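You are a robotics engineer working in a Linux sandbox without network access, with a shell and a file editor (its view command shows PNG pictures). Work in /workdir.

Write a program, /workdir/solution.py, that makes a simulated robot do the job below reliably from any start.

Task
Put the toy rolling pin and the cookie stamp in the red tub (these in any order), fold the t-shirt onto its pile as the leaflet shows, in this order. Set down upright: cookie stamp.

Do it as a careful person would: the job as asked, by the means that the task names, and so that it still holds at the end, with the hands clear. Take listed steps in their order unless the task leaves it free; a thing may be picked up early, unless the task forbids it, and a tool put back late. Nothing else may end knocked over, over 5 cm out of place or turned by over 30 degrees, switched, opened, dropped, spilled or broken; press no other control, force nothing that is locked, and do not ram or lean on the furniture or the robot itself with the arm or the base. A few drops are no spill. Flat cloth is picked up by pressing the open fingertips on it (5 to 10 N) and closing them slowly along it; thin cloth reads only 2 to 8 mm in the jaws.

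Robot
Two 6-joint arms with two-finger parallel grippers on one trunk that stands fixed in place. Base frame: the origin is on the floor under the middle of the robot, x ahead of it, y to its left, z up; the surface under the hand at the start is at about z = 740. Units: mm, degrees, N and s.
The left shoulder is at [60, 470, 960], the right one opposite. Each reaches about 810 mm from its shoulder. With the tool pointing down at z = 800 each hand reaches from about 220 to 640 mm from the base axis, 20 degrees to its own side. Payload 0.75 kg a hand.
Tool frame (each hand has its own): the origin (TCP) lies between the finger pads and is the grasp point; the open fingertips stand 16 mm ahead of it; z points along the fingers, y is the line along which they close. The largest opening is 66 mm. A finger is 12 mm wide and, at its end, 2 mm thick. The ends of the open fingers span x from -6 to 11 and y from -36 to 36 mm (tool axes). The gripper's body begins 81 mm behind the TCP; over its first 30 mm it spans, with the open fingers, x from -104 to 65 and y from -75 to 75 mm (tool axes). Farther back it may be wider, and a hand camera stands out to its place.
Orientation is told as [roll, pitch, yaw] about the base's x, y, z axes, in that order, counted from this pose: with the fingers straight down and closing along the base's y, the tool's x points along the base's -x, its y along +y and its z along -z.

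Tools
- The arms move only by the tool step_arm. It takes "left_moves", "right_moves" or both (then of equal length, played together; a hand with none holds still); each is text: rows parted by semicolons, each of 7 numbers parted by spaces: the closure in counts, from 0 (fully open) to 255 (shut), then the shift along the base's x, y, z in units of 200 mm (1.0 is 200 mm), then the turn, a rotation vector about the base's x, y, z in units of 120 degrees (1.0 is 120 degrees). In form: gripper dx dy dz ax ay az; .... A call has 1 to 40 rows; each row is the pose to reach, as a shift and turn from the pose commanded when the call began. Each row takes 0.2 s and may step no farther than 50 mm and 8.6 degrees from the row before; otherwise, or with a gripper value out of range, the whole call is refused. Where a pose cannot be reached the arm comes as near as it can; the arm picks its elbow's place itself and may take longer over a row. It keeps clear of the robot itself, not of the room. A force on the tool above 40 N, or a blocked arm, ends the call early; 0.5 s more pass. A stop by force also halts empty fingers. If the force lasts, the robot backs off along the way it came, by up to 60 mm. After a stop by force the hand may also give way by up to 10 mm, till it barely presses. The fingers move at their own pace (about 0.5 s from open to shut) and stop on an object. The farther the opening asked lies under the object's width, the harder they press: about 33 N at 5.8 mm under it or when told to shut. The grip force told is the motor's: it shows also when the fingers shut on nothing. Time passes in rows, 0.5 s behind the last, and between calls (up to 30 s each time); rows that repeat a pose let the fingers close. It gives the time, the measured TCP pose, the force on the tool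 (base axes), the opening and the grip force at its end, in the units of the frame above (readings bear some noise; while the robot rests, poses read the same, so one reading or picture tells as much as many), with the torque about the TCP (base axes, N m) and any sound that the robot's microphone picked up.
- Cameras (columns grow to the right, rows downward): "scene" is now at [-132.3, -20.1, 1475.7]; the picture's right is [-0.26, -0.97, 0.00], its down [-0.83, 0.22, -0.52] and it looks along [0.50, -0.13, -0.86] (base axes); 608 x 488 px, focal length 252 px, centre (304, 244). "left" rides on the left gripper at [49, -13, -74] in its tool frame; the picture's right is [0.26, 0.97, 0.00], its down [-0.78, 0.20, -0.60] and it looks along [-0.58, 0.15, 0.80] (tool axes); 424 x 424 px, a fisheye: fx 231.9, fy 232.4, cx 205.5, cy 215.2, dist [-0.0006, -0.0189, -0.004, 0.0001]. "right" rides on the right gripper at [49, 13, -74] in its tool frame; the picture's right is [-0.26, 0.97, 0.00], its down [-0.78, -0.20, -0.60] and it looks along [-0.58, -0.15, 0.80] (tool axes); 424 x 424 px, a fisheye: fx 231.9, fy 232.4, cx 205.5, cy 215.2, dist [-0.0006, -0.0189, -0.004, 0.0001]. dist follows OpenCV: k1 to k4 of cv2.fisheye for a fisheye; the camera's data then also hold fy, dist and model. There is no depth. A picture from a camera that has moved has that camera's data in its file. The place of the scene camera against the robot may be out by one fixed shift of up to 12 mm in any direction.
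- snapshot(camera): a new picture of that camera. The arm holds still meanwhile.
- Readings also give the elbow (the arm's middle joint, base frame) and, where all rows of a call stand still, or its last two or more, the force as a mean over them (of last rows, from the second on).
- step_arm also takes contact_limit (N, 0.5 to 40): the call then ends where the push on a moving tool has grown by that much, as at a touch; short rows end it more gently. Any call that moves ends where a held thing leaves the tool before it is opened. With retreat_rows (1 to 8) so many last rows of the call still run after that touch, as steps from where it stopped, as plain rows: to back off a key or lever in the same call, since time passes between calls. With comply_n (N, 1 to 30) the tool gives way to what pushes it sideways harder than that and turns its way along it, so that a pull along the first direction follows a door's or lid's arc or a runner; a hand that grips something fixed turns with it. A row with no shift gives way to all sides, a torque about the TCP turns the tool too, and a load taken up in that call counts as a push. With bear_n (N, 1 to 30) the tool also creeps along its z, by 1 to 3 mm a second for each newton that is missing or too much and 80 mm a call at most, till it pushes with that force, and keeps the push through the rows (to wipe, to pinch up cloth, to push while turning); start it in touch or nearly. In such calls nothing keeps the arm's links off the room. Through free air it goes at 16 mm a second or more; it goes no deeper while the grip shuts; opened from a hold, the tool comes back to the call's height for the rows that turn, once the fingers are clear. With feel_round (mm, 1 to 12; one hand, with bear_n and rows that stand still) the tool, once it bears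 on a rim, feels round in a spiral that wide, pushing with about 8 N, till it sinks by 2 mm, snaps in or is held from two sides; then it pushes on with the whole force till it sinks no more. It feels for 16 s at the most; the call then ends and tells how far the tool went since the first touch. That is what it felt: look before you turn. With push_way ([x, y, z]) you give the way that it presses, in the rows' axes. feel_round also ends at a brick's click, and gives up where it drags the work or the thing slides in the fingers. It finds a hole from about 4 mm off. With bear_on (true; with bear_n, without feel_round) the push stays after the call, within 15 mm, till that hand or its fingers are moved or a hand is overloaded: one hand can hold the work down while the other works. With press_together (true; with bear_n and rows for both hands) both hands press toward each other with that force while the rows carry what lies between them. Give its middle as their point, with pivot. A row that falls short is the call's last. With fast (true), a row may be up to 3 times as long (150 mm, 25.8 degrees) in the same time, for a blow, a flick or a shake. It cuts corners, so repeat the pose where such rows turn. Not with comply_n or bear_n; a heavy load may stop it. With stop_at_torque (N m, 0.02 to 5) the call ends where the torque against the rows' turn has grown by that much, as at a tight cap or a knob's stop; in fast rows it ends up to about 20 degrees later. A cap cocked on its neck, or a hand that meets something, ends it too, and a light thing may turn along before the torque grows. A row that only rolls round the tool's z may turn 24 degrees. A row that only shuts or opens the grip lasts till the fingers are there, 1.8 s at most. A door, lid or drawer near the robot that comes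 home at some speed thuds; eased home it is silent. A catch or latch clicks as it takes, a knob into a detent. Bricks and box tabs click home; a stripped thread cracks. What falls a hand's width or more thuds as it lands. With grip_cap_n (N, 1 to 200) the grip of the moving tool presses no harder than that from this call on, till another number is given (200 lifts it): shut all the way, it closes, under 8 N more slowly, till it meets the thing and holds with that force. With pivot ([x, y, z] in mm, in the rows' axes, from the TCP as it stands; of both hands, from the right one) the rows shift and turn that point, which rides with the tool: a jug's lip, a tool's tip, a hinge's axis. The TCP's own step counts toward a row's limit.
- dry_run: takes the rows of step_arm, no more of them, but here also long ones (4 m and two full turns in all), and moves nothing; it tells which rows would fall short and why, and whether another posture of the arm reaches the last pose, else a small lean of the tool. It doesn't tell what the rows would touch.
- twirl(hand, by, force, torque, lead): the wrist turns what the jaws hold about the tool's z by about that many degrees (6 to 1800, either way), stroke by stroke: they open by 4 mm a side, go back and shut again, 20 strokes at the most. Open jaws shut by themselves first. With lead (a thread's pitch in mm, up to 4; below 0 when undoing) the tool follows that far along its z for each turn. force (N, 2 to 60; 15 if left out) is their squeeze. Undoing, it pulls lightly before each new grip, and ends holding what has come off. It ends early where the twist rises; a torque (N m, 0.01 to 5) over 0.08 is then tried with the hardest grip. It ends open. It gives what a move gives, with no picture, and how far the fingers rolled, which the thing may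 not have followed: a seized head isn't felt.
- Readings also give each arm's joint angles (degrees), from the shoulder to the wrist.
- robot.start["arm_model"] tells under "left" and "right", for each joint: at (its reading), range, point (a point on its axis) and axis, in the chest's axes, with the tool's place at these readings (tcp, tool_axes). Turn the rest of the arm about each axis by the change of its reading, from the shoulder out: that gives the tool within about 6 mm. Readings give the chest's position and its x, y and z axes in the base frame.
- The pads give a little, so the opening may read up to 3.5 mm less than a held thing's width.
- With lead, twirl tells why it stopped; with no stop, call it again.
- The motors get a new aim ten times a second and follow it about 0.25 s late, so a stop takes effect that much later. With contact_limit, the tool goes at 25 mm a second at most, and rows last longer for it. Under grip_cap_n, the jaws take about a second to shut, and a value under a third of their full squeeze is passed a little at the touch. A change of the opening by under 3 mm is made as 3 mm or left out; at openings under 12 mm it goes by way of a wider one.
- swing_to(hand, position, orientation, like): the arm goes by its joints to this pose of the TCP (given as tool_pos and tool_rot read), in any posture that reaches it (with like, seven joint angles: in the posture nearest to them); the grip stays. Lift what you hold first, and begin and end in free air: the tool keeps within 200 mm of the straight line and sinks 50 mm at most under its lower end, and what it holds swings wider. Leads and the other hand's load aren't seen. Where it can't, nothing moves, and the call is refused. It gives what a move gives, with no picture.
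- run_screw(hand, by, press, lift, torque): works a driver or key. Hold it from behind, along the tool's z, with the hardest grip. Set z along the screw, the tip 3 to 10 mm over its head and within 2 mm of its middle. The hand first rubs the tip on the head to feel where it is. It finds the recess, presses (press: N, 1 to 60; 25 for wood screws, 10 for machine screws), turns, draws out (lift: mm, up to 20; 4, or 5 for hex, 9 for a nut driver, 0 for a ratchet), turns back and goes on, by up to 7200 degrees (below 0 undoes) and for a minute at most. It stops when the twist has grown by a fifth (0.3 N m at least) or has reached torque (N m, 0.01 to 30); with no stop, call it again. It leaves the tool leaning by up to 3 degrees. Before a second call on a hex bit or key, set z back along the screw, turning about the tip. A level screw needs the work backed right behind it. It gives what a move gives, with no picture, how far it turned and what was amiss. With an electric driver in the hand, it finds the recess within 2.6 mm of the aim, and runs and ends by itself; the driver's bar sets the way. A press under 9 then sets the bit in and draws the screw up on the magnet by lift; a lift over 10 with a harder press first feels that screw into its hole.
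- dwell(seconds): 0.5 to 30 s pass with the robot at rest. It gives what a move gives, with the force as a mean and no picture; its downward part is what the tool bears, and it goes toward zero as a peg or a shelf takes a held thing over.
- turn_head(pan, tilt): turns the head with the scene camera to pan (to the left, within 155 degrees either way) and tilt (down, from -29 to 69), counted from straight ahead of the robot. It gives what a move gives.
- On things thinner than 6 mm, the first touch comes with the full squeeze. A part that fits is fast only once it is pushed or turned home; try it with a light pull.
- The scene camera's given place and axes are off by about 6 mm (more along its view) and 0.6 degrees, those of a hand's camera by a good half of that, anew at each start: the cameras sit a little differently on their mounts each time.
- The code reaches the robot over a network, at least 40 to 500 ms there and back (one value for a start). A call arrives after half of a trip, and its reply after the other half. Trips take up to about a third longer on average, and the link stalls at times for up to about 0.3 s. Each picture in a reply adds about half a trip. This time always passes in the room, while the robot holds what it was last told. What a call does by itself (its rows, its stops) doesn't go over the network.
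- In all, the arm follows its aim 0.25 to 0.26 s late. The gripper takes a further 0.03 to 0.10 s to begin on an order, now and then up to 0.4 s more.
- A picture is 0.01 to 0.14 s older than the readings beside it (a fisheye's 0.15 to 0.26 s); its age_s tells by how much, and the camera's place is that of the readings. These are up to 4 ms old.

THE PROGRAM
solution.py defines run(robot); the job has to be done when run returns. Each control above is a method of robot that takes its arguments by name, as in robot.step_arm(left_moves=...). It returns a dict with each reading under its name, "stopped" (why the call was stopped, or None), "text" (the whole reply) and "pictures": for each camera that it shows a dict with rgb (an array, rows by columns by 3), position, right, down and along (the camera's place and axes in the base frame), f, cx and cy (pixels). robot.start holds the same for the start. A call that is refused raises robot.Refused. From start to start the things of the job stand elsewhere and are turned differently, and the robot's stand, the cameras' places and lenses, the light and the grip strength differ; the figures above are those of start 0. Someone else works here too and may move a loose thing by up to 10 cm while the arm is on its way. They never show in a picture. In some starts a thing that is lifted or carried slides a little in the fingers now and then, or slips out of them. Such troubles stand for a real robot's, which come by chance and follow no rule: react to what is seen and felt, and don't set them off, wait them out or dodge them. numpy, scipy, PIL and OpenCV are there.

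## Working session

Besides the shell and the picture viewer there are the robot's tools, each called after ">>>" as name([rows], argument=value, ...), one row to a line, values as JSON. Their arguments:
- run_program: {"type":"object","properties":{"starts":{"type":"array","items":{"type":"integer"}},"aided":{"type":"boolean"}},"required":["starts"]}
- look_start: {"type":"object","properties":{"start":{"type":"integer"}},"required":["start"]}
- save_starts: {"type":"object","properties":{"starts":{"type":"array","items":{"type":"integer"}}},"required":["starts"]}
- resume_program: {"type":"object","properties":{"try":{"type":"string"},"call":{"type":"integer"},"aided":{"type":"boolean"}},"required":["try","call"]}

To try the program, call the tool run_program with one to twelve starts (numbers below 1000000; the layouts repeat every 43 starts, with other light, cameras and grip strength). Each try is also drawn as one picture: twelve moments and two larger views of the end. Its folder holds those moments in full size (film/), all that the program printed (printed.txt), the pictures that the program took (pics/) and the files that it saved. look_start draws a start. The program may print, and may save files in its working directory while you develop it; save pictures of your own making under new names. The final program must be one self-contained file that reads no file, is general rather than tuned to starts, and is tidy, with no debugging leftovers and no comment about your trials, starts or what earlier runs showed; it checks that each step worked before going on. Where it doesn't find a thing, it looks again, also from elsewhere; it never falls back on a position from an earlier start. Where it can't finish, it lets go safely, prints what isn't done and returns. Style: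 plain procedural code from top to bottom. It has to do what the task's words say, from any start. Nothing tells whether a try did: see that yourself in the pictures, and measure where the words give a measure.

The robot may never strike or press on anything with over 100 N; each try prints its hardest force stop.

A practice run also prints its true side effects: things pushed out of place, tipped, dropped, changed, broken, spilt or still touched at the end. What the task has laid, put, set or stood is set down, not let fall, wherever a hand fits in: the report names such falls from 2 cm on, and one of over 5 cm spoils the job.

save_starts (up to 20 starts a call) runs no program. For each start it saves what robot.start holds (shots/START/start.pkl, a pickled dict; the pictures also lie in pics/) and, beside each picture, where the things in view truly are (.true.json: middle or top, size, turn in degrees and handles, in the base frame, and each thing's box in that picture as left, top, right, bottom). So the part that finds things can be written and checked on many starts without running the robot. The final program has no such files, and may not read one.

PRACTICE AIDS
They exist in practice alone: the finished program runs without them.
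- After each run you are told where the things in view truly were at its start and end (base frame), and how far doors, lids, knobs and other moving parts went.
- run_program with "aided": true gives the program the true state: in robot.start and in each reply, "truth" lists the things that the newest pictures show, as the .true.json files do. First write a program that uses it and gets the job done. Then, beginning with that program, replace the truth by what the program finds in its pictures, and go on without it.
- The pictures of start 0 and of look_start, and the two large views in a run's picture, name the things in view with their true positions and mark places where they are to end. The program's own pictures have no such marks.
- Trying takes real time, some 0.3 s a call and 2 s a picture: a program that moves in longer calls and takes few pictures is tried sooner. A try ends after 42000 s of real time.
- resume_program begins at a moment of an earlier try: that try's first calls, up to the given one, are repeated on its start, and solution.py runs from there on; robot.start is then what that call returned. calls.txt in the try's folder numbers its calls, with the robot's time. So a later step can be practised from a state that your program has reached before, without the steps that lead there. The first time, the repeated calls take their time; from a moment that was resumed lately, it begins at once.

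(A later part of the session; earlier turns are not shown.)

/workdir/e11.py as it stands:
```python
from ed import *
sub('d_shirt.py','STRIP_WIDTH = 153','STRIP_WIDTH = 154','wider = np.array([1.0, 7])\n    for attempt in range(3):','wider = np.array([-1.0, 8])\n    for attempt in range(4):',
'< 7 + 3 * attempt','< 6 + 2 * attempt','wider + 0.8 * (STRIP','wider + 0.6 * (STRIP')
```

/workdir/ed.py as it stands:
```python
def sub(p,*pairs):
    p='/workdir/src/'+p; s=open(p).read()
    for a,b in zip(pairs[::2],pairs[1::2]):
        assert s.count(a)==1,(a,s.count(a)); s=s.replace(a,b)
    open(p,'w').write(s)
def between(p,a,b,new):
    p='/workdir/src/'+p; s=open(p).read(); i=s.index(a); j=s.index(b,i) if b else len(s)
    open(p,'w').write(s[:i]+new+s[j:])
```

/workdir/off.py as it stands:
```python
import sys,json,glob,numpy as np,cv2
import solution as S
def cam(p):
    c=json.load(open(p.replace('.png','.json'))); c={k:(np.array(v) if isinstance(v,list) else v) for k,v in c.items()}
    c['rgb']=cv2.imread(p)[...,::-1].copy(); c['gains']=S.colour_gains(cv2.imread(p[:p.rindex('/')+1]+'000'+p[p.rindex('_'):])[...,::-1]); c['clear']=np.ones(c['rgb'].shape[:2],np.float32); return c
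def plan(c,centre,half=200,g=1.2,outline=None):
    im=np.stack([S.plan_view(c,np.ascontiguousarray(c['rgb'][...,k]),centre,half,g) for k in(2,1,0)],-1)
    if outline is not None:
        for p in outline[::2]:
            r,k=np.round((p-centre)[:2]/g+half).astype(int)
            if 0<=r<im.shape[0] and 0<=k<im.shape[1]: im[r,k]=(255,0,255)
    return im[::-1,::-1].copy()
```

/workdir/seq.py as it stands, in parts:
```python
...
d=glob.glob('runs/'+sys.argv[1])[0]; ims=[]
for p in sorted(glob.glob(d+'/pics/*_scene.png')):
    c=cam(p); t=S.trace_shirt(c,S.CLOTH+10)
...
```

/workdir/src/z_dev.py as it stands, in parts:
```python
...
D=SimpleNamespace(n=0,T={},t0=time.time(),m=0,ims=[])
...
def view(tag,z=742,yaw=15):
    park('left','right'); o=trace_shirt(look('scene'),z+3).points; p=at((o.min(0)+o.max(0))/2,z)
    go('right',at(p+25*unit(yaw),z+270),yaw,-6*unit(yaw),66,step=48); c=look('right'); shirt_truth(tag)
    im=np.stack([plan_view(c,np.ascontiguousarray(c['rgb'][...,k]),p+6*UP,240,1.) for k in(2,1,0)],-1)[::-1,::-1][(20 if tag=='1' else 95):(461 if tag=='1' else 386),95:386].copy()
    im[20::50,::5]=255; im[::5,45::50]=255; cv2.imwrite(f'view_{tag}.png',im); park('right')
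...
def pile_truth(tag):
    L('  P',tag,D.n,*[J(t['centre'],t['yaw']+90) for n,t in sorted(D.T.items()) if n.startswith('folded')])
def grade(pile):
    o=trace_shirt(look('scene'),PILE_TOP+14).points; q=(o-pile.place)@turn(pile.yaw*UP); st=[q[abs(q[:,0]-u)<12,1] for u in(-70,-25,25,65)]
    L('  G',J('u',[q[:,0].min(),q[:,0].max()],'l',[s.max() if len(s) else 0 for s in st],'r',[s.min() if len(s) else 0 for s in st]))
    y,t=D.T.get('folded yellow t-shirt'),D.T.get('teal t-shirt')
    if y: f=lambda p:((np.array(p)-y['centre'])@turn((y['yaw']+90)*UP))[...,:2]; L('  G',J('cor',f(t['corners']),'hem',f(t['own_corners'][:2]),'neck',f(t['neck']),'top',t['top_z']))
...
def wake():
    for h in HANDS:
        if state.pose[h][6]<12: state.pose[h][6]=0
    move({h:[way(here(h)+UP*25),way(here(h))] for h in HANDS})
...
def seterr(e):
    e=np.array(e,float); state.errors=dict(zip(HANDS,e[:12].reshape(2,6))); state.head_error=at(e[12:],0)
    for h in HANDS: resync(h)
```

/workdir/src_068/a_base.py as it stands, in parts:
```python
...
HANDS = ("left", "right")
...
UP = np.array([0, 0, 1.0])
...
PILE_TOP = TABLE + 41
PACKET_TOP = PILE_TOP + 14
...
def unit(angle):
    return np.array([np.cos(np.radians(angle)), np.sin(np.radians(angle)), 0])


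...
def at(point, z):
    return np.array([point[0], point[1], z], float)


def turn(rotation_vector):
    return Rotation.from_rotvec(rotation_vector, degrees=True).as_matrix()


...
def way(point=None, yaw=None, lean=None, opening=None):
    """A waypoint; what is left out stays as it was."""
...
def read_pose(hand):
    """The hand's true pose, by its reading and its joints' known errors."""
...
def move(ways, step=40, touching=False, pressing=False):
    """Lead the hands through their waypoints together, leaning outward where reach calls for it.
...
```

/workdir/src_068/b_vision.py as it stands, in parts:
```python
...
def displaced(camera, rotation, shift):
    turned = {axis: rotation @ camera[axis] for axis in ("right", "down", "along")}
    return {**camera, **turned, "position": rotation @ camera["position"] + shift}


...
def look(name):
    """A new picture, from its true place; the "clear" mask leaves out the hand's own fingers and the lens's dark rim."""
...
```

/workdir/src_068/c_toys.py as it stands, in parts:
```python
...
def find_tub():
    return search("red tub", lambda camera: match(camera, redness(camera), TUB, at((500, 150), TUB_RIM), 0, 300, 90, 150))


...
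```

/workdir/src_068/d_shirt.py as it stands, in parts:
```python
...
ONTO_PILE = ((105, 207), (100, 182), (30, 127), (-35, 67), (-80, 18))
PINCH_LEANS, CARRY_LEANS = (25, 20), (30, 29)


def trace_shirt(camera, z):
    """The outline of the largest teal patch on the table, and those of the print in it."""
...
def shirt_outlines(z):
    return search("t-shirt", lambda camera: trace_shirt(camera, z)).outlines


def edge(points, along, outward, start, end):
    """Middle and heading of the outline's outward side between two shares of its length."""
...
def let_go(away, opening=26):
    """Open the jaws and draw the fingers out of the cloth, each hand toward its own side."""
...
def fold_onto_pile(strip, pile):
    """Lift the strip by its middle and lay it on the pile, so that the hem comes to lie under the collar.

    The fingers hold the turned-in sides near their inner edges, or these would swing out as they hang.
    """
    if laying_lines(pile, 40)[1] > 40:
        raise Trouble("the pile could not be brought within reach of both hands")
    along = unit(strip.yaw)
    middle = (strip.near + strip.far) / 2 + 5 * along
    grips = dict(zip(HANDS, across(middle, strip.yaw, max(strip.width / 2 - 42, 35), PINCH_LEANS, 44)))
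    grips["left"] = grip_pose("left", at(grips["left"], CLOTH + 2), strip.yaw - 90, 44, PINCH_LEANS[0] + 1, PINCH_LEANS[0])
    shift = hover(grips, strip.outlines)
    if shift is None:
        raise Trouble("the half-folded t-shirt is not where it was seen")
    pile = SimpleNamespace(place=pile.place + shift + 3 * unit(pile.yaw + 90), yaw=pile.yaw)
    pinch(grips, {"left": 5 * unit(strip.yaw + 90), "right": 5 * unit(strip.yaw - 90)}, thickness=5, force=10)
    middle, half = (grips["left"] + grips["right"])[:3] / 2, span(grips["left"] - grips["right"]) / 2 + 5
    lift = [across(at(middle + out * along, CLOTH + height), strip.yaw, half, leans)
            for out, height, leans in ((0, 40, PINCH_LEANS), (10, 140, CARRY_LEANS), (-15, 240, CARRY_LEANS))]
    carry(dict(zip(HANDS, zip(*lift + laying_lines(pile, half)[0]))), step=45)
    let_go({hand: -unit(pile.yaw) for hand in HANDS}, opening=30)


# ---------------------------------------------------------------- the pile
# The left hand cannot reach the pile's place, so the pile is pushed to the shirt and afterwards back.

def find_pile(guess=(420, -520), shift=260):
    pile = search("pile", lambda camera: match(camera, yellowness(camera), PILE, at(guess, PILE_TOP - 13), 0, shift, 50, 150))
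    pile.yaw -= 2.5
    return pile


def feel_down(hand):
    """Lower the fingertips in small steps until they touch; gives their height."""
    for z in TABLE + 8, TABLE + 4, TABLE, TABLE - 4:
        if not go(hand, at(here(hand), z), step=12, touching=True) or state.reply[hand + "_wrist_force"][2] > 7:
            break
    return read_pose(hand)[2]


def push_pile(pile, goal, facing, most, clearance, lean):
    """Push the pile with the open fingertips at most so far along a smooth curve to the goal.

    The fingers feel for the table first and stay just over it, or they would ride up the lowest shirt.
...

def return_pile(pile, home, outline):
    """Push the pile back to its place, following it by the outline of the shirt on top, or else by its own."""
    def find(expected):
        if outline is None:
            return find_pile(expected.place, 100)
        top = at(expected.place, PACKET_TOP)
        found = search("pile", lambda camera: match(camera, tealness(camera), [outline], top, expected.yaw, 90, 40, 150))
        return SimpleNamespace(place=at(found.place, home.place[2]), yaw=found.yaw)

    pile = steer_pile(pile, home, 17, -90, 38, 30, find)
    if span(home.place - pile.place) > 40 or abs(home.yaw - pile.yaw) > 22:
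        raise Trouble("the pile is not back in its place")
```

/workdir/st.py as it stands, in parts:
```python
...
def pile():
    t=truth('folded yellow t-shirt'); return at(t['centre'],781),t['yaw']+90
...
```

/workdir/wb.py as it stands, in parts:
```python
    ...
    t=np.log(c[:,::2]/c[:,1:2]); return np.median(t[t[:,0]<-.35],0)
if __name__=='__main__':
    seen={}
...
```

View /workdir/v/a.png

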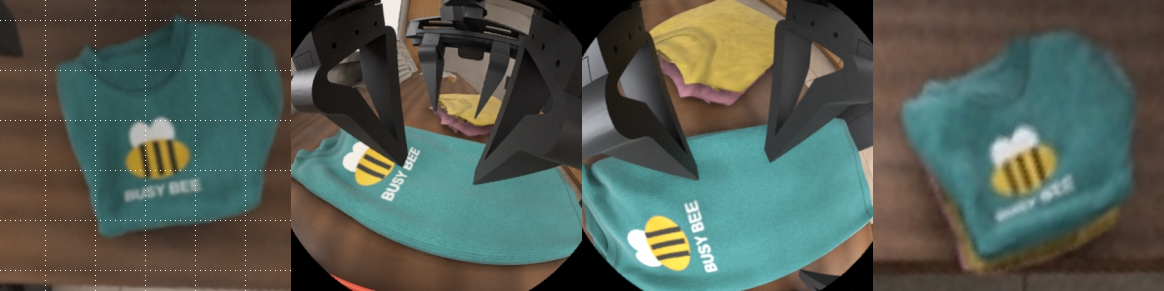

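```bash
cd /workdir && cat > wid.py <<'E'
from off import *
from multiprocessing import Pool
def frame(t,z):
    o=t.points; (l,ly),(r,ry)=(S.edge(o,S.unit(0),S.unit(s),.2,.8) for s in(90,-90)); return (ly+ry)/2,(l+r)/2
def bee(t):
    h=[o for o in t.outlines[1:]]
    if not h: return None
    o=max(h,key=lambda o:cv2.contourArea(o[:,:2].astype(np.float32))); m=cv2.moments(o[:,:2].astype(np.float32)); return np.array([m['m10']/m['m00'],m['m01']/m['m00'],o[0,2]])
def f(d):
    cv2.setNumThreads(1); ps=sorted(glob.glob(d+'/pics/*_scene.png')); strip=pack=None
    for p in ps[::-1]:
        c=cam(p); t=S.trace_shirt(c,S.CLOTH+10)
        if t and 1.9<t.fit<3.6 and np.ptp(t.points[:,0])>300: strip=t,c; break
        t=S.trace_shirt(c,S.PACKET_TOP+5)
        if t and t.fit<1.9 and np.ptp(t.points[:,0])<270: pack=t,c
    if not(strip and pack) or bee(strip[0]) is None or bee(pack[0]) is None: return
    out=[];ims=[]
    for (t,c),us in((strip,(-210,-100,0,45)),(pack,(-45,0,45,70))):
        yaw,m=frame(t,0); b=bee(t); q=(t.points-b)@S.turn(yaw*S.UP)
        for u in us: s=q[abs(q[:,0]-u)<8,1]; out+=[s.max(),-s.min()] if len(s) else [np.nan]*2
        im=plan(c,b+15*S.unit(yaw),90,2.2); im=cv2.warpAffine(im,cv2.getRotationMatrix2D((90,90),-yaw,1),(181,181))[40:140,35:146]; ims.append(im)
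    out.append(np.ptp(q[:,1])); im=np.vstack(ims); cv2.putText(im,d.split('start')[-1]+f' {out[-1]:.0f}',(2,11),0,.4,(255,255,255),1)
    return d,out,im
if __name__=='__main__':
    ds=[d for g in sys.argv[1:] for d in sorted(glob.glob('runs/'+g))]
    with Pool(4) as p: R=[r for r in p.map(f,ds) if r]
    R.sort(key=lambda r:-r[1][-1]); X=np.array([r[1] for r in R]); np.set_printoptions(precision=2,suppress=True,linewidth=170)
    print(len(R),'strip L,R at hem,mid,bee,shoulder | packet L,R at -45,0,45,70 | width'); print('mean',np.nanmean(X,0).round()); print('sd  ',np.nanstd(X,0).round())
    ok=~np.isnan(X).any(1); print('corr',np.corrcoef(X[ok].T)[-1]); print('corr widths',np.corrcoef(np.c_[X[ok][:,:8:2]+X[ok][:,1:8:2],X[ok][:,-1]].T)[-1])
    for r in R[:6]+R[-4:]: print(r[0][5:],np.array(r[1]).round())
    cv2.imwrite('v/a.png',np.hstack([r[2] for r in R[:8]+R[-4:]]))
E
python3 wid.py '050_*' '066_*' '067_*' '068_*'
```

```text
42 strip L,R at hem,mid,bee,shoulder | packet L,R at -45,0,45,70 | width
mean [ 74.  86.  73.  89.  71.  87.  72.  85.  79.  89.  83.  89.  93.  90.  97.  90. 192.]
sd   [ 5.  6.  4.  6.  4.  7.  4.  7.  7.  8.  9. 10. 10. 13.  9. 14. 12.]
corr [-0.3   0.37 -0.19  0.35 -0.16  0.4  -0.12  0.39 -0.51  0.71  0.04  0.66  0.41  0.56  0.45  0.53  1.  ]
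corr widths [0.15 0.34 0.46 0.43 1.  ]
068_start134 [ 65.  94.  68.  99.  65.  97.  67.  97.  66.  99.  97. 108. 117. 110. 111. 110. 227.]
050_start10 [ 69.  96.  68.  93.  67.  94.  68.  93.  72.  94.  75. 100.  90. 108.  98. 111. 210.]
050_start22 [ 65.  97.  68. 104.  68. 104.  70. 103.  75. 105.  75. 113.  86. 116.  93. 115. 209.]
068_start137 [ 82.  80.  78.  81.  75.  76.  78.  73.  83.  87.  94.  83. 115.  75. 117.  70. 206.]
066_start46 [ 73.  88.  73.  90.  70.  89.  71.  86.  79.  95.  80.  97.  95. 104. 100. 104. 205.]
066_start27 [ 76.  86.  75.  90.  72.  88.  74.  85.  92.  90. 103.  85. 112.  83. 111.  80. 203.]
068_start148 [ 75.  80.  73.  84.  71.  81.  71.  78.  92.  76.  91.  77.  90.  76.  92.  73. 170.]
066_start43 [ 78.  82.  78.  81.  73.  78.  74.  77.  82.  78.  78.  77.  85.  74.  90.  72. 168.]
050_start15 [ 80.  80.  75.  84.  72.  79.  71.  76.  93.  68.  91.  70.  93.  69.  97.  71. 168.]
050_start29 [ 77.  78.  74.  81.  73.  79.  74.  76.  80.  79.  77.  79.  81.  81.  83.  81. 167.]
```

View /workdir/v/a.png

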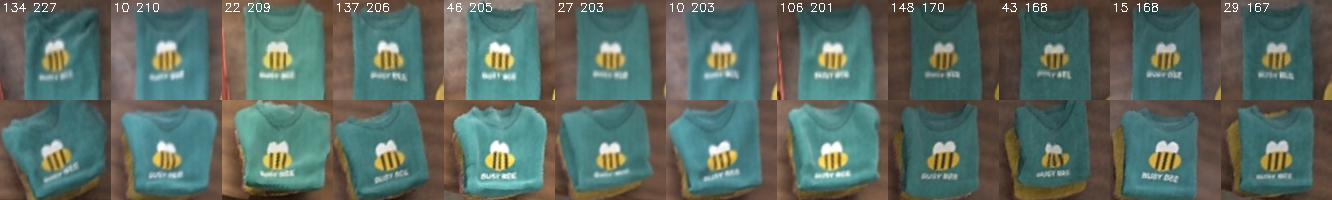

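```bash
cd /workdir && python3 - <<'E'
from ed import *
sub('d_shirt.py','''def return_pile(pile, home, outline):''','''def tuck_in(pile, outline):
    """Nudge the folded shirt's sides back over the pile where they stand out."""
    for facing in 90, -90:
        out = outline @ unit(-facing)
        if out.max() > OVERHANG:
            inward = unit(pile.yaw + facing)
            middle = pile.place + np.clip(outline[out > OVERHANG - 5, 0].mean(), -50, 45) * unit(pile.yaw)
            path = [(out.max() + 12, 100), (out.max() + 12, TUCK[0][1]), *TUCK, (105, 110)]
            move({"right": [way(at(middle - off * inward, PILE_TOP + height), pile.yaw + facing, TUCK_LEAN[facing] * inward, 50)
                            for off, height in path]}, step=20, touching=True)


def return_pile(pile, home, outline):''',
'''PINCH_LEANS, CARRY_LEANS''','''OVERHANG = 104
TUCK = ((100, -12), (92, 4), (76, 8), (95, 15))
TUCK_LEAN = {90: 15, -90: 30}
PINCH_LEANS, CARRY_LEANS''')
E
cat >> src/z_dev.py <<'E'
def packet(pile): return (shirt_outlines(PACKET_TOP)[0] - pile.place) * (1, 1, 0) @ turn(pile.yaw * UP)
def tuck_test(e):
    seterr(e); wake(); look('scene'); look('right'); y=D.T['folded yellow t-shirt']; p=SimpleNamespace(place=np.array(y['centre']),yaw=y['yaw']+90)
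    grade(p); tuck_in(p,packet(p)); view('4',795); grade(p); pile_truth('after')
E
./mk.sh; echo 'calibrate()' > q/a; grep -hE '^  (B|G)' runs/050_start10/log.txt runs/050_start22/log.txt runs/066_start52/log.txt runs/066_start46/log.txt; grep -hE '^  T 4' runs/050_start10/log.txt runs/050_start22/log.txt runs/066_start52/log.txt runs/066_start46/log.txt | cut -c1-20
```

```text
  B 106 [0.28,0.25,-0.06,-2.53,0.11,-1.04,-0.26,-0.24,0.05,-0.45,-0.21,-1.69,-13.15,3.74]
  G u [-100,97] l [83,83,93,103] r [-84,-92,-105,-109]
  G cor [[-83,74],[-93,-77],[80,-101],[88,96]] hem [[75,18],[68,-78]] neck [99,4] top 821
  B 109 [-0.72,0.41,0.01,2.7,0.04,-2.87,-0.35,-0.06,-0.57,0.38,0.54,-0.67,2.08,-4.81]
  G u [-105,101] l [97,93,102,106] r [-84,-98,-101,-102]
  G cor [[-77,93],[-105,-70],[54,-109],[90,90]] hem [[81,7],[56,-63]] neck [91,0] top 814
  B 95 [0.47,0.27,-0.19,-3.31,2.14,-1.27,-0.26,0.19,-0.06,-0.11,0.64,-1.73,-10.15,6.02]
  G u [-108,102] l [81,76,82,86] r [-91,-94,-112,-114]
  G cor [[-79,79],[-108,-81],[76,-79],[92,72]] hem [[58,11],[49,-59]] neck [84,-9] top 822
  B 113 [0.46,-0.04,0.01,-0.33,2.2,-1.21,-0.16,-0.07,0.07,2.67,-1.68,0.63,-15.0,2.08]
  G u [-107,95] l [93,90,99,105] r [-85,-91,-101,-98]
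  G cor [[-92,84],[-103,-71],[72,-90],[83,89]] hem [[56,17],[65,-69]] neck [94,-1] top 821
  T 4 118 top 821 co
  T 4 124 top 814 co
  T 4 107 top 822 co
  T 4 125 top 821 co
```

>>> run_program(starts=[134], aided=true)

```text
start 134: the program ran to its end; ended at 27 s after 12 calls; force stops 0; side effects: none; picture: runs/071_start134/film.png
truly, at the start (base frame, mm): toy rolling pin middle [355.0, 86.0, 756.0], turned -82.0 degrees; kid tub top [555.0, 160.0, 744.0], turned -90.0 degrees; cookie stamp middle [492.0, 11.0, 771.0], turned -60.0 degrees; teal t-shirt middle [555.0, -190.0, 742.0], its own corners (two of the hem, then the upper outer ends) [[337.0, -57.0, 742.0], [364.0, -357.0, 743.0], [676.0, -410.0, 743.0], [636.0, 49.0, 743.0]], the middle of its top edge [734.0, -174.0, 742.0], 100% lying open; red tub middle [555.0, 160.0, 762.0], turned -90.0 degrees; folded yellow t-shirt middle [491.0, -555.0, 770.0], turned -83.0 degrees; folded pink t-shirt middle [496.0, -546.0, 750.0], turned -85.0 degrees
truly, at the end (base frame, mm): toy rolling pin middle [355.0, 86.0, 756.0], turned -82.0 degrees; kid tub top [555.0, 160.0, 744.0], turned -90.0 degrees; cookie stamp middle [492.0, 11.0, 771.0], turned -60.0 degrees; teal t-shirt middle [555.0, -190.0, 742.0], its own corners (two of the hem, then the upper outer ends) [[337.0, -57.0, 742.0], [364.0, -357.0, 743.0], [676.0, -410.0, 743.0], [636.0, 49.0, 743.0]], the middle of its top edge [734.0, -174.0, 742.0], 100% lying open; hexagon cake middle [395.0, 560.0, 758.0], turned -90.0 degrees; folded yellow t-shirt middle [491.0, -555.0, 770.0], turned -83.0 degrees; jam tart middle [415.0, -765.0, 750.0], turned -90.0 degrees; folded pink t-shirt middle [496.0, -546.0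, 750.0], turned -85.0 degrees; hexagon cake middle [395.0, 650.0, 758.0], turned -90.0 degrees; chocolate brownie middle [505.0, -765.0, 751.0], turned -95.0 degrees; honey bun middle [415.0, -850.0, 752.0], turned -90.0 degrees; low wooden block middle [500.0, 670.0, 753.0], turned -90.0 degrees; cake square middle [505.0, -850.0, 752.0], turned -86.0 degrees; red tub middle [555.0, 160.0, 762.0], turned -90.0 degrees
```

```bash
cd /workdir && E=$(grep '^  E' runs/071_start134/log.txt | cut -c5-); echo $E; echo "tuck_test($E)" > job134.txt; cp job134.txt q/a
```

```text
[-0.08,0.04,0.12,-2.41,0.3,2.19,-0.42,-0.48,0.16,2.07,2.4,-0.8,-7.53,-7.83]
```

>>> resume_program(try="068_start134", call=137, aided=true)

```text
start 134: the program ran to its end; ended at 297 s after 5 calls; force stops 0; side effects: kid pile was pushed out of place; picture: runs/072_start134/film.png
truly, at the start (base frame, mm): toy rolling pin middle [355.0, 86.0, 756.0], turned -82.0 degrees; kid tub top [555.0, 160.0, 744.0], turned -90.0 degrees; cookie stamp middle [492.0, 11.0, 771.0], turned -60.0 degrees; teal t-shirt middle [555.0, -190.0, 742.0], its own corners (two of the hem, then the upper outer ends) [[337.0, -57.0, 742.0], [364.0, -357.0, 743.0], [676.0, -410.0, 743.0], [636.0, 49.0, 743.0]], the middle of its top edge [734.0, -174.0, 742.0], 100% lying open; red tub middle [555.0, 160.0, 762.0], turned -90.0 degrees; folded yellow t-shirt middle [491.0, -555.0, 770.0], turned -83.0 degrees; folded pink t-shirt middle [496.0, -546.0, 750.0], turned -85.0 degrees
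truly, at the end (base frame, mm): toy rolling pin middle [559.0, 147.0, 760.0], turned 4.0 degrees; kid tub top [555.0, 160.0, 744.0], turned -90.0 degrees; cookie stamp middle [493.0, 179.0, 775.0], turned -46.0 degrees; teal t-shirt middle [387.0, -233.0, 794.0], its own corners (two of the hem, then the upper outer ends) [[455.0, -174.0, 787.0], [464.0, -299.0, 790.0], [462.0, -285.0, 790.0], [442.0, -230.0, 786.0]], the middle of its top edge [474.0, -180.0, 781.0], 32% lying open; hexagon cake middle [395.0, 560.0, 758.0], turned -90.0 degrees; jam tart middle [415.0, -765.0, 750.0], turned -90.0 degrees; hexagon cake middle [395.0, 650.0, 758.0], turned -90.0 degrees; chocolate brownie middle [505.0, -765.0, 751.0], turned -95.0 degrees; honey bun middle [415.0, -850.0, 752.0], turned -90.0 degrees; birthday candle middle [524.0, 620.0, 775.0], turned -90.0 degrees; cake square middle [505.0, -850.0, 752.0], turned -86.0 degrees; low wooden block middle [500.0, 670.0, 753.0], turned -90.0 degrees
truly, parts that move: white pastry box inner wall turns from 90 (shut) to 0 (open) degrees: 0 at the start, 0 to 0 on the way, 0 at the end; white pastry box wall top turns from 90 (shut) to 0 (open) degrees: -0 at the start, -0 to -0 on the way, -0 at the end; white pastry box front wall turns from 90 (shut) to 0 (open) degrees: -0 at the start, -0 to -0 on the way, -0 at the end
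ec(code,globals())
         ~~~~^^^^^^^^^^^^^^^^
  File "<string>", line 1, in <module>
  File "solution.py", line 1267, in tuck_test
    seterr(e); wake(); look('scene'); look('right'); y=D.T['folded yellow t-shirt']; p=SimpleNamespace(place=np.array(y['centre']),yaw=y['yaw']+90)
                                                       ~~~^^^^^^^^^^^^^^^^^^^^^^^^^
KeyError: 'folded yellow t-shirt'
```

```bash
cd /workdir && python3 - <<'E'
from off import *
from ed import *
c=S.displaced(cam('runs/068_start134/pics/151_scene.png'),np.eye(3),np.array([-7.53,-7.83,0])); S.search=lambda w,f:f(c); p=S.find_pile((380,-240),100); print(p)
s=open('job134.txt').read().strip()[:-1]; open('job134.txt','w').write(s+f',{p.place.round().tolist()},{p.yaw:.1f})\n')
between('z_dev.py','def tuck_test',None,'''def tuck_test(e,place=None,yaw=None):
    seterr(e); wake(); view('3',795); y=D.T.get('folded yellow t-shirt'); p=SimpleNamespace(place=np.array(place or y['centre']),yaw=yaw or y['yaw']+90)
    D.T.setdefault('folded yellow t-shirt',dict(centre=p.place,yaw=p.yaw-90))
    grade(p); tuck_in(p,packet(p)); view('4',795); grade(p); pile_truth('after')
''')
E
./mk.sh; cp job134.txt q/a; cat q/a
cat > tk.sh <<'E'
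cd /workdir; for d in runs/$1; do echo $d; grep -E '^  [GP]|tuck|TROUBLE|!' $d/log.txt | cut -c1-130; done
python3 -c "
import cv2,numpy as np,glob
cv2.imwrite('v/a.png',np.hstack([cv2.imread(d+f'/view_{k}.png')[20:-20,20:-20] for d in sorted(glob.glob('runs/$1')) for k in (3,4)]))"
E
```

```text
namespace(place=array([ 374. , -232.5,  768. ]), yaw=np.float64(18.69943841984046), fit=np.float64(0.9142720928004867))
tuck_test([-0.08,0.04,0.12,-2.41,0.3,2.19,-0.42,-0.48,0.16,2.07,2.4,-0.8,-7.53,-7.83],[374.0, -232.0, 768.0],18.7)
```

>>> resume_program(try="068_start134", call=137, aided=true)

```text
start 134: the program ran to its end; ended at 334 s after 18 calls; force stops 0; side effects: kid pile was pushed out of place; picture: runs/073_start134/film.png
truly, at the start (base frame, mm): toy rolling pin middle [355.0, 86.0, 756.0], turned -82.0 degrees; kid tub top [555.0, 160.0, 744.0], turned -90.0 degrees; cookie stamp middle [492.0, 11.0, 771.0], turned -60.0 degrees; teal t-shirt middle [555.0, -190.0, 742.0], its own corners (two of the hem, then the upper outer ends) [[337.0, -57.0, 742.0], [364.0, -357.0, 743.0], [676.0, -410.0, 743.0], [636.0, 49.0, 743.0]], the middle of its top edge [734.0, -174.0, 742.0], 100% lying open; red tub middle [555.0, 160.0, 762.0], turned -90.0 degrees; folded yellow t-shirt middle [491.0, -555.0, 770.0], turned -83.0 degrees; folded pink t-shirt middle [496.0, -546.0, 750.0], turned -85.0 degrees
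truly, at the end (base frame, mm): toy rolling pin middle [559.0, 147.0, 760.0], turned 4.0 degrees; kid tub top [555.0, 160.0, 744.0], turned -90.0 degrees; cookie stamp middle [493.0, 179.0, 775.0], turned -46.0 degrees; teal t-shirt middle [387.0, -232.0, 794.0], its own corners (two of the hem, then the upper outer ends) [[456.0, -177.0, 786.0], [462.0, -295.0, 792.0], [460.0, -280.0, 792.0], [442.0, -230.0, 786.0]], the middle of its top edge [475.0, -180.0, 780.0], 32% lying open; hexagon cake middle [395.0, 560.0, 758.0], turned -90.0 degrees; jam tart middle [415.0, -765.0, 750.0], turned -90.0 degrees; hexagon cake middle [395.0, 650.0, 758.0], turned -90.0 degrees; chocolate brownie middle [505.0, -765.0, 751.0], turned -95.0 degrees; honey bun middle [415.0, -850.0, 752.0], turned -90.0 degrees; birthday candle middle [524.0, 620.0, 775.0], turned -90.0 degrees; low wooden block middle [500.0, 670.0, 753.0], turned -90.0 degrees; cake square middle [505.0, -850.0, 752.0], turned -86.0 degrees
```

```bash
cd /workdir && bash tk.sh '073_*'
```

```text
runs/073_start134
JOB tuck_test([-0.08,0.04,0.12,-2.41,0.3,2.19,-0.42,-0.48,0.16,2.07,2.4,-0.8,-7.53,-7.83],[374.0, -232.0, 768.0],18.7)
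#1 296 [3] wake<tuck_test l [299,441,981,0,0,0] e [2,1,6] F [0,0,4] w 29.6 q [7,-22,0,123,-3,78,9] 
#1 296 [3] wake<tuck_test r [300,-619,979,0,0,0] e [1,-2,-1] F [0,0,2] w 30.0 q [-31,-12,0,116,-2,74,-31] 
#4 301 [7] view<tuck_test r [398,-217,1065,15,-6,-2] e [0,-3,3] F [-8,-6,-5] w 66.0 q [36,17,0,62,0,103,21] 
  G u [-95,105] l [84,91,106,109] r [-91,-107,-118,-108]
  G cor [[-92,73],[-82,-81],[71,-120],[84,98]] hem [[83,27],[51,-94]] neck [99,15] top 817
#9 313 [34] tuck_in<tuck_test r [426,-325,891,109,-5,14] e [2,-1,-1] F [0,1,-4] w 50.2 q [14,14,0,103,14,63,-102] 
#10 322 [63] tuck_in<tuck_test r [383,-118,891,-71,10,-28] e [2,-1,-2] F [0,-1,-4] w 50.2 q [58,41,0,62,-25,93,130] 
#13 330 [69] view<tuck_test r [399,-218,1065,15,-6,-2] e [1,-1,0] F [-8,-5,-6] w 66.0 q [36,17,0,62,0,103,21] 
  G u [-96,106] l [83,91,105,106] r [-91,-106,-116,-104]
  G cor [[-92,73],[-81,-80],[74,-108],[85,97]] hem [[83,24],[51,-89]] neck [100,15] top 818
  P after 16 [393,-225,750] 18 [385,-227,770] 19
```

View /workdir/v/a.png

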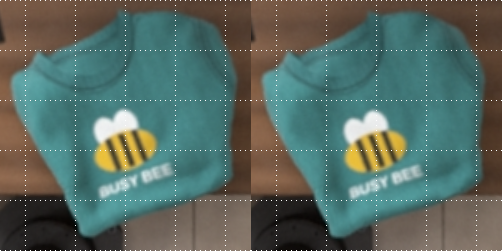

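```bash
cd /workdir && J=$(cat job134.txt); echo "TUCK=((100,-12),(92,4),(48,8),(95,15)); $J" > q/a; echo "TUCK_LEAN={90:55,-90:55}; TUCK=((100,-8),(92,7),(50,8),(100,8)); $J" > q/b; echo "TUCK_LEAN={90:55,-90:55}; TUCK=((100,4),(90,14),(45,14),(100,14)); $J" > q/c; sed -i "s/'^  \[GP\]|tuck|TROUBLE|!'/'^  G|TROUBLE|!'/; s/| cut -c1-130/| tail -2 | cut -c1-130/; s/for k in (3,4)/for k in (4,)/" tk.sh
```

```text
(no output)
```

>>> resume_program(try="068_start134", call=137, aided=true)

```text
start 134: the program ran to its end; ended at 336 s after 19 calls; force stops 0; side effects: kid pile was pushed out of place; picture: runs/074_start134/film.png
truly, at the start (base frame, mm): toy rolling pin middle [355.0, 86.0, 756.0], turned -82.0 degrees; kid tub top [555.0, 160.0, 744.0], turned -90.0 degrees; cookie stamp middle [492.0, 11.0, 771.0], turned -60.0 degrees; teal t-shirt middle [555.0, -190.0, 742.0], its own corners (two of the hem, then the upper outer ends) [[337.0, -57.0, 742.0], [364.0, -357.0, 743.0], [676.0, -410.0, 743.0], [636.0, 49.0, 743.0]], the middle of its top edge [734.0, -174.0, 742.0], 100% lying open; red tub middle [555.0, 160.0, 762.0], turned -90.0 degrees; folded yellow t-shirt middle [491.0, -555.0, 770.0], turned -83.0 degrees; folded pink t-shirt middle [496.0, -546.0, 750.0], turned -85.0 degrees
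truly, at the end (base frame, mm): toy rolling pin middle [559.0, 147.0, 760.0], turned 4.0 degrees; kid tub top [555.0, 160.0, 744.0], turned -90.0 degrees; cookie stamp middle [493.0, 179.0, 775.0], turned -46.0 degrees; teal t-shirt middle [385.0, -229.0, 796.0], its own corners (two of the hem, then the upper outer ends) [[458.0, -180.0, 788.0], [450.0, -272.0, 801.0], [450.0, -262.0, 806.0], [439.0, -229.0, 786.0]], the middle of its top edge [476.0, -181.0, 784.0], 29% lying open; hexagon cake middle [395.0, 560.0, 758.0], turned -90.0 degrees; jam tart middle [415.0, -765.0, 750.0], turned -90.0 degrees; hexagon cake middle [395.0, 650.0, 758.0], turned -90.0 degrees; chocolate brownie middle [505.0, -765.0, 751.0], turned -95.0 degrees; honey bun middle [415.0, -850.0, 752.0], turned -90.0 degrees; low wooden block middle [500.0, 670.0, 753.0], turned -90.0 degrees; cake square middle [505.0, -850.0, 752.0], turned -86.0 degrees
```

>>> resume_program(try="068_start134", call=137, aided=true)

```text
start 134: the program ran to its end; ended at 336 s after 19 calls; force stops 0; side effects: kid pile was pushed out of place; picture: runs/075_start134/film.png
truly, at the start (base frame, mm): toy rolling pin middle [355.0, 86.0, 756.0], turned -82.0 degrees; kid tub top [555.0, 160.0, 744.0], turned -90.0 degrees; cookie stamp middle [492.0, 11.0, 771.0], turned -60.0 degrees; teal t-shirt middle [555.0, -190.0, 742.0], its own corners (two of the hem, then the upper outer ends) [[337.0, -57.0, 742.0], [364.0, -357.0, 743.0], [676.0, -410.0, 743.0], [636.0, 49.0, 743.0]], the middle of its top edge [734.0, -174.0, 742.0], 100% lying open; red tub middle [555.0, 160.0, 762.0], turned -90.0 degrees; folded yellow t-shirt middle [491.0, -555.0, 770.0],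 turned -83.0 degrees; folded pink t-shirt middle [496.0, -546.0, 750.0], turned -85.0 degrees
truly, at the end (base frame, mm): toy rolling pin middle [559.0, 147.0, 760.0], turned 4.0 degrees; kid tub top [555.0, 160.0, 744.0], turned -90.0 degrees; cookie stamp middle [493.0, 179.0, 775.0], turned -46.0 degrees; teal t-shirt middle [385.0, -228.0, 797.0], its own corners (two of the hem, then the upper outer ends) [[458.0, -179.0, 789.0], [449.0, -265.0, 798.0], [451.0, -259.0, 807.0], [439.0, -225.0, 786.0]], the middle of its top edge [474.0, -180.0, 784.0], 28% lying open; hexagon cake middle [395.0, 560.0, 758.0], turned -90.0 degrees; jam tart middle [415.0, -765.0, 750.0], turned -90.0 degrees; hexagon cake middle [395.0, 650.0, 758.0], turned -90.0 degrees; chocolate brownie middle [505.0, -765.0, 751.0], turned -95.0 degrees; honey bun middle [415.0, -850.0, 752.0], turned -90.0 degrees; low wooden block middle [500.0, 670.0, 753.0], turned -90.0 degrees; cake square middle [505.0, -850.0, 752.0], turned -86.0 degrees
```

>>> resume_program(try="068_start134", call=137, aided=true)

```text
start 134: the program ran to its end; ended at 335 s after 19 calls; force stops 0; side effects: kid pile was pushed out of place; picture: runs/076_start134/film.png
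truly, at the start (base frame, mm): toy rolling pin middle [355.0, 86.0, 756.0], turned -82.0 degrees; kid tub top [555.0, 160.0, 744.0], turned -90.0 degrees; cookie stamp middle [492.0, 11.0, 771.0], turned -60.0 degrees; teal t-shirt middle [555.0, -190.0, 742.0], its own corners (two of the hem, then the upper outer ends) [[337.0, -57.0, 742.0], [364.0, -357.0, 743.0], [676.0, -410.0, 743.0], [636.0, 49.0, 743.0]], the middle of its top edge [734.0, -174.0, 742.0], 100% lying open; red tub middle [555.0, 160.0, 762.0], turned -90.0 degrees; folded yellow t-shirt middle [491.0, -555.0, 770.0], turned -83.0 degrees; folded pink t-shirt middle [496.0, -546.0, 750.0], turned -85.0 degrees
truly, at the end (base frame, mm): toy rolling pin middle [559.0, 147.0, 760.0], turned 4.0 degrees; kid tub top [555.0, 160.0, 744.0], turned -90.0 degrees; cookie stamp middle [493.0, 179.0, 775.0], turned -46.0 degrees; teal t-shirt middle [387.0, -231.0, 797.0], its own corners (two of the hem, then the upper outer ends) [[458.0, -183.0, 786.0], [452.0, -267.0, 790.0], [453.0, -260.0, 800.0], [438.0, -225.0, 786.0]], the middle of its top edge [478.0, -186.0, 791.0], 27% lying open; hexagon cake middle [395.0, 560.0, 758.0], turned -90.0 degrees; jam tart middle [415.0, -765.0, 750.0], turned -90.0 degrees; hexagon cake middle [395.0, 650.0, 758.0], turned -90.0 degrees; chocolate brownie middle [505.0, -765.0, 751.0], turned -95.0 degrees; honey bun middle [415.0, -850.0, 752.0], turned -90.0 degrees; low wooden block middle [500.0, 670.0, 753.0], turned -90.0 degrees; cake square middle [505.0, -850.0, 752.0], turned -86.0 degrees
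```

```bash
cd /workdir && bash tk.sh '07[4-6]_*'
```

```text
runs/074_start134
  G u [-98,110] l [83,86,99,104] r [-87,-93,-102,-96]
  G cor [[-85,81],[-81,-77],[81,-72],[83,94]] hem [[84,21],[47,-64]] neck [101,14] top 829
runs/075_start134
  G u [-97,113] l [83,85,93,96] r [-89,-96,-103,-95]
  G cor [[-86,80],[-79,-78],[87,-65],[88,88]] hem [[85,22],[48,-57]] neck [99,15] top 827
runs/076_start134
  G u [-97,112] l [82,79,77,88] r [-88,-93,-102,-92]
  G cor [[-87,75],[-80,-77],[71,-87],[89,73]] hem [[83,18],[50,-60]] neck [101,8] top 828
```

View /workdir/v/a.png

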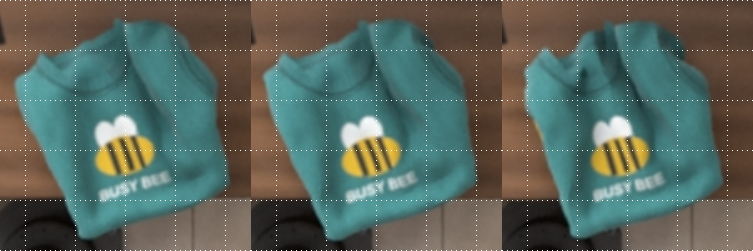

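```bash
cd /workdir && python3 - <<'E'
from ed import *
between('d_shirt.py','def tuck_in(','def return_pile(','')
sub('d_shirt.py','''OVERHANG = 104
TUCK = ((100, -12), (92, 4), (76, 8), (95, 15))
TUCK_LEAN = {90: 15, -90: 30}
''','',
'''PINCH_LEANS, CARRY_LEANS = (25, 20), (30, 29)
''','''PINCH_LEANS, CARRY_LEANS = (25, 20), (30, 29)
MOST_WIDTH, MOST_SIDE = 210, 116  # of the folded shirt's outline, which looks a little larger than it is
''',
'''    let_go({hand: -unit(pile.yaw) for hand in HANDS}, opening=30)
''','''    let_go({hand: -unit(pile.yaw) for hand in HANDS}, opening=30)


def folded_outline(pile):
    """The folded shirt's outline, along and across the pile from its middle."""
    return (shirt_outlines(PACKET_TOP)[0] - pile.place) * (1, 1, 0) @ turn(pile.yaw * UP)


def square_up(pile):
    """While the folded shirt is too wide for the pile, nudge in the side that stands out more. Gives its outline."""
    outline = folded_outline(pile)
    for deepest in 54, 48, 42:
        if np.ptp(outline[:, 1]) < MOST_WIDTH and np.abs(outline[:, 1]).max() < MOST_SIDE:
            break
        facing = 90 if -outline[:, 1].min() > outline[:, 1].max() else -90
        out, inward = outline @ unit(-facing), unit(pile.yaw + facing)
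        middle = pile.place + np.clip(outline[out > out.max() - 15, 0].mean(), -50, 45) * unit(pile.yaw)
        path = ((out.max() + 12, 100), (out.max() + 12, -10), (100, -10), (92, 5), (deepest, 8), (95, 15), (105, 110))
        move({"right": [way(at(middle - off * inward, PILE_TOP + height), pile.yaw + facing, 30 * inward, 50)
                        for off, height in path]}, step=20, touching=True)
        outline = folded_outline(pile)
    return outline
''')
sub('e_run.py','''(shirt_outlines(PACKET_TOP)[0] - pile.place) * (1, 1, 0) @ turn(pile.yaw * UP)''','square_up(pile)')
sub('z_dev.py','tuck_in(p,packet(p))','square_up(SimpleNamespace(place=np.array(place),yaw=yaw) if place else p)')
E
./mk.sh; cp job134.txt q/a
cat > tubseq.py <<'E'
from off import *
rows=[]
for g in sys.argv[1:]:
    d=glob.glob('runs/'+g)[0]; ims=[]; t=None; last=None
    for p in sorted(glob.glob(d+'/pics/*_scene.png'))[1:]:
        c=cam(p); S.search=lambda w,f:f(c); t=t or S.find_tub()
        im=plan(c,t.place,50,2.6)[:,15:86].copy(); cv2.putText(im,p.split('/')[-1][:3],(2,11),0,.4,(255,255,255),1); ims.append(im)
    rows.append(np.hstack(ims[4:22]))
w=max(r.shape[1] for r in rows); cv2.imwrite('v/b.png',np.vstack([np.pad(x,((0,0),(0,w-x.shape[1]),(0,0))) for x in rows]))
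E
python3 tubseq.py 068_start90 067_start103
```

```text
(no output)
```

View /workdir/v/b.png

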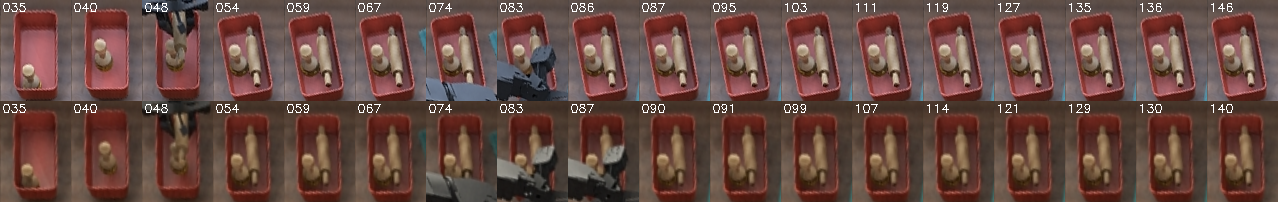

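```bash
cd /workdir && python3 - <<'E'
from off import *
ims=[]
for d in '068_start90','067_start103','067_start90':
    c=cam(f'runs/{d}/pics/037_left.png'); ims.append(cv2.resize(c['rgb'][::-1,::-1,::-1],(280,280),interpolation=cv2.INTER_AREA)); print(c['position'])
cv2.imwrite('v/a.png',np.hstack(ims))
E
sed -n 24,32p runs/068_start90/calls.txt | tr '\n' ';'; echo; sed -n 24,32p runs/067_start90/calls.txt | tr '\n' ';'
```

```text
[391.7  86.7 931. ]
[388.   87.7 927.3]
[387.4  86.2 932.2]
24 49.2 s snapshot;25 51.2 s step_arm;26 52.7 s step_arm;27 54.8 s step_arm;28 57.5 s step_arm;29 57.8 s snapshot;30 61.6 s step_arm;31 61.9 s snapshot;32 65.4 s step_arm;
24 49.2 s snapshot;25 51.2 s step_arm;26 52.7 s step_arm;27 54.7 s step_arm;28 57.4 s step_arm;29 57.8 s snapshot;30 61.5 s step_arm;31 61.8 s snapshot;32 65.2 s step_arm;
```

View /workdir/v/a.png

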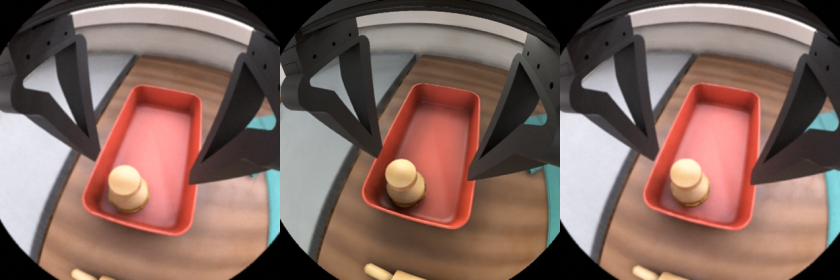

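```bash
cd /workdir && mv q/a job134.q && python3 - <<'E'
import glob
for d in '068_start90','067_start90','068_start138':
    L=open(f'/workdir/runs/{d}/calls.txt').read().split('\n'); ps=sorted(glob.glob(f'/workdir/runs/{d}/pics/*.png'))[3:]
    print(d,[(l.split()[0],p.split('/')[-1][:-4]) for l,p in list(zip([l for l in L if 'snapshot' in l],ps))[11:17]])
E
for k in a b; do cat > q/$k <<'E'
c=look('left'); cv2.imwrite('view_4.png',cv2.resize(c['rgb'][::-1,::-1,::-1],(340,340),interpolation=cv2.INTER_AREA)); L(c['position'],read_pose('left'))
E
done
```

```text
068_start90 [('31', '037_left'), ('33', '040_scene'), ('35', '042_left'), ('39', '048_scene'), ('44', '054_scene'), ('46', '056_left')]
067_start90 [('31', '037_left'), ('33', '040_scene'), ('35', '042_left'), ('39', '048_scene'), ('44', '054_scene'), ('46', '056_left')]
068_start138 [('31', '036_left'), ('33', '038_scene'), ('35', '040_left'), ('39', '045_scene'), ('44', '051_scene'), ('46', '053_left')]
```

>>> resume_program(try="068_start90", call=39)

```text
start 90: the program ran to its end; ended at 80 s after 3 calls; force stops 0; side effects: kid pin is still touched; picture: runs/077_start90/film.png
truly, at the start (base frame, mm): toy rolling pin middle [311.0, 80.0, 756.0], turned -94.0 degrees; kid tub top [505.0, 110.0, 744.0], turned -90.0 degrees; cookie stamp middle [308.0, -57.0, 771.0], turned -105.0 degrees; teal t-shirt middle [505.0, -240.0, 742.0], its own corners (two of the hem, then the upper outer ends) [[287.0, -107.0, 742.0], [314.0, -407.0, 743.0], [626.0, -460.0, 743.0], [586.0, -1.0, 743.0]], the middle of its top edge [684.0, -224.0, 742.0], 100% lying open; red tub middle [505.0, 110.0, 762.0], turned -90.0 degrees
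truly, at the end (base frame, mm): toy rolling pin middle [508.0, 95.0, 838.0], turned 4.0 degrees; cookie stamp middle [506.0, 124.0, 775.0], turned -99.0 degrees; teal t-shirt middle [505.0, -240.0, 742.0], its own corners (two of the hem, then the upper outer ends) [[287.0, -107.0, 742.0], [314.0, -407.0, 743.0], [626.0, -460.0, 743.0], [586.0, -1.0, 743.0]], the middle of its top edge [684.0, -224.0, 742.0], 100% lying open; red tub middle [507.0, 110.0, 762.0], turned -90.0 degrees; folded yellow t-shirt middle [398.0, -610.0, 770.0], turned -95.0 degrees; folded pink t-shirt middle [403.0, -606.0, 750.0], turned -98.0 degrees; jam tart middle [365.0, -815.0, 750.0], turned -90.0 degrees; chocolate brownie middle [455.0, -815.0, 751.0], turned -95.0 degrees; honey bun middle [365.0, -900.0, 752.0], turned -90.0 degrees; t-shirt leaflet middle [649.0, -698.0, 873.0], turned -91.0 degrees; cake square middle [455.0, -900.0, 752.0], turned -86.0 degrees
```

>>> resume_program(try="068_start138", call=39)

```text
start 138: the program ran to its end; ended at 61 s after 3 calls; force stops 0; side effects: kid pin is still touched; picture: runs/078_start138/film.png
truly, at the start (base frame, mm): toy rolling pin middle [283.0, 204.0, 756.0], turned -87.0 degrees; kid tub top [455.0, 260.0, 744.0], turned -90.0 degrees; cookie stamp middle [396.0, 107.0, 771.0], turned -99.0 degrees; teal t-shirt middle [455.0, -90.0, 742.0], its own corners (two of the hem, then the upper outer ends) [[237.0, 43.0, 742.0], [264.0, -257.0, 743.0], [576.0, -310.0, 743.0], [536.0, 149.0, 743.0]], the middle of its top edge [634.0, -74.0, 742.0], 100% lying open; red tub middle [455.0, 260.0, 762.0], turned -90.0 degrees; hexagon cake middle [295.0, 660.0, 758.0], turned -90.0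 degrees
truly, at the end (base frame, mm): toy rolling pin middle [450.0, 240.0, 834.0], turned 3.0 degrees; kid tub top [455.0, 260.0, 744.0], turned -90.0 degrees; cookie stamp middle [390.0, 277.0, 775.0], turned -82.0 degrees; teal t-shirt middle [455.0, -90.0, 742.0], its own corners (two of the hem, then the upper outer ends) [[237.0, 43.0, 742.0], [264.0, -257.0, 743.0], [576.0, -310.0, 743.0], [536.0, 149.0, 743.0]], the middle of its top edge [634.0, -74.0, 742.0], 100% lying open; red tub middle [455.0, 260.0, 762.0], turned -90.0 degrees; jam tart middle [315.0, -665.0, 750.0], turned -90.0 degrees; chocolate brownie middle [405.0, -665.0, 751.0], turned -95.0 degrees; honey bun middle [315.0, -750.0, 752.0], turned -90.0 degrees; cake square middle [405.0, -750.0, 752.0], turned -86.0 degrees; folded yellow t-shirt middle [363.0, -420.0, 770.0], turned -97.0 degrees; folded pink t-shirt middle [368.0, -416.0, 750.0], turned -99.0 degrees; white pastry box inner wall middle [390.0, -852.0, 741.0], turned to 0.0 degrees (shut 90.0, open 0.0); t-shirt leaflet middle [629.0, -558.0, 873.0], turned -89.0 degrees; white pastry box wall top middle [390.0, -879.0, 741.0], turned to -0.0 degrees (shut 90.0, open 0.0); white pastry box right front ear middle [284.0, -906.0, 741.0], turned to -0.0 degrees (shut 90.0, open 0.0); white pastry box front wall middle [390.0, -907.0, 741.0], turned to -0.0 degrees (shut 90.0, open 0.0)
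truly, parts that move: white pastry box inner wall turns from 90 (shut) to 0 (open) degrees: 0 at the start, 0 to 0 on the way, 0 at the end; white pastry box wall top turns from 90 (shut) to 0 (open) degrees: -0 at the start, -0 to -0 on the way, -0 at the end; white pastry box right front ear turns from 90 (shut) to 0 (open) degrees: -0 at the start, -0 to -0 on the way, -0 at the end; white pastry box front wall turns from 90 (shut) to 0 (open) degrees: -0 at the start, -0 to -0 on the way, -0 at the end
```

```bash
cd /workdir && python3 - <<'E'
from off import *
ims=[cv2.imread(p) for p in sorted(glob.glob('runs/07[78]_*/view_4.png'))]; t=[]
for d in sorted(glob.glob('runs/068_*'))[:9]:
    ps=sorted(glob.glob(d+'/pics/*_scene.png')); c=cam(ps[1]); S.search=lambda w,f:f(c); tub=S.find_tub(); t.append(plan(cam(ps[7]),tub.place,56,2.4))
ims.append(np.pad(np.vstack([np.hstack(t[i:i+3]) for i in(0,3,6)]),((0,1),(0,0),(0,0))))
cv2.imwrite('v/a.png',np.hstack(ims))
E
```

```text
(no output)
```

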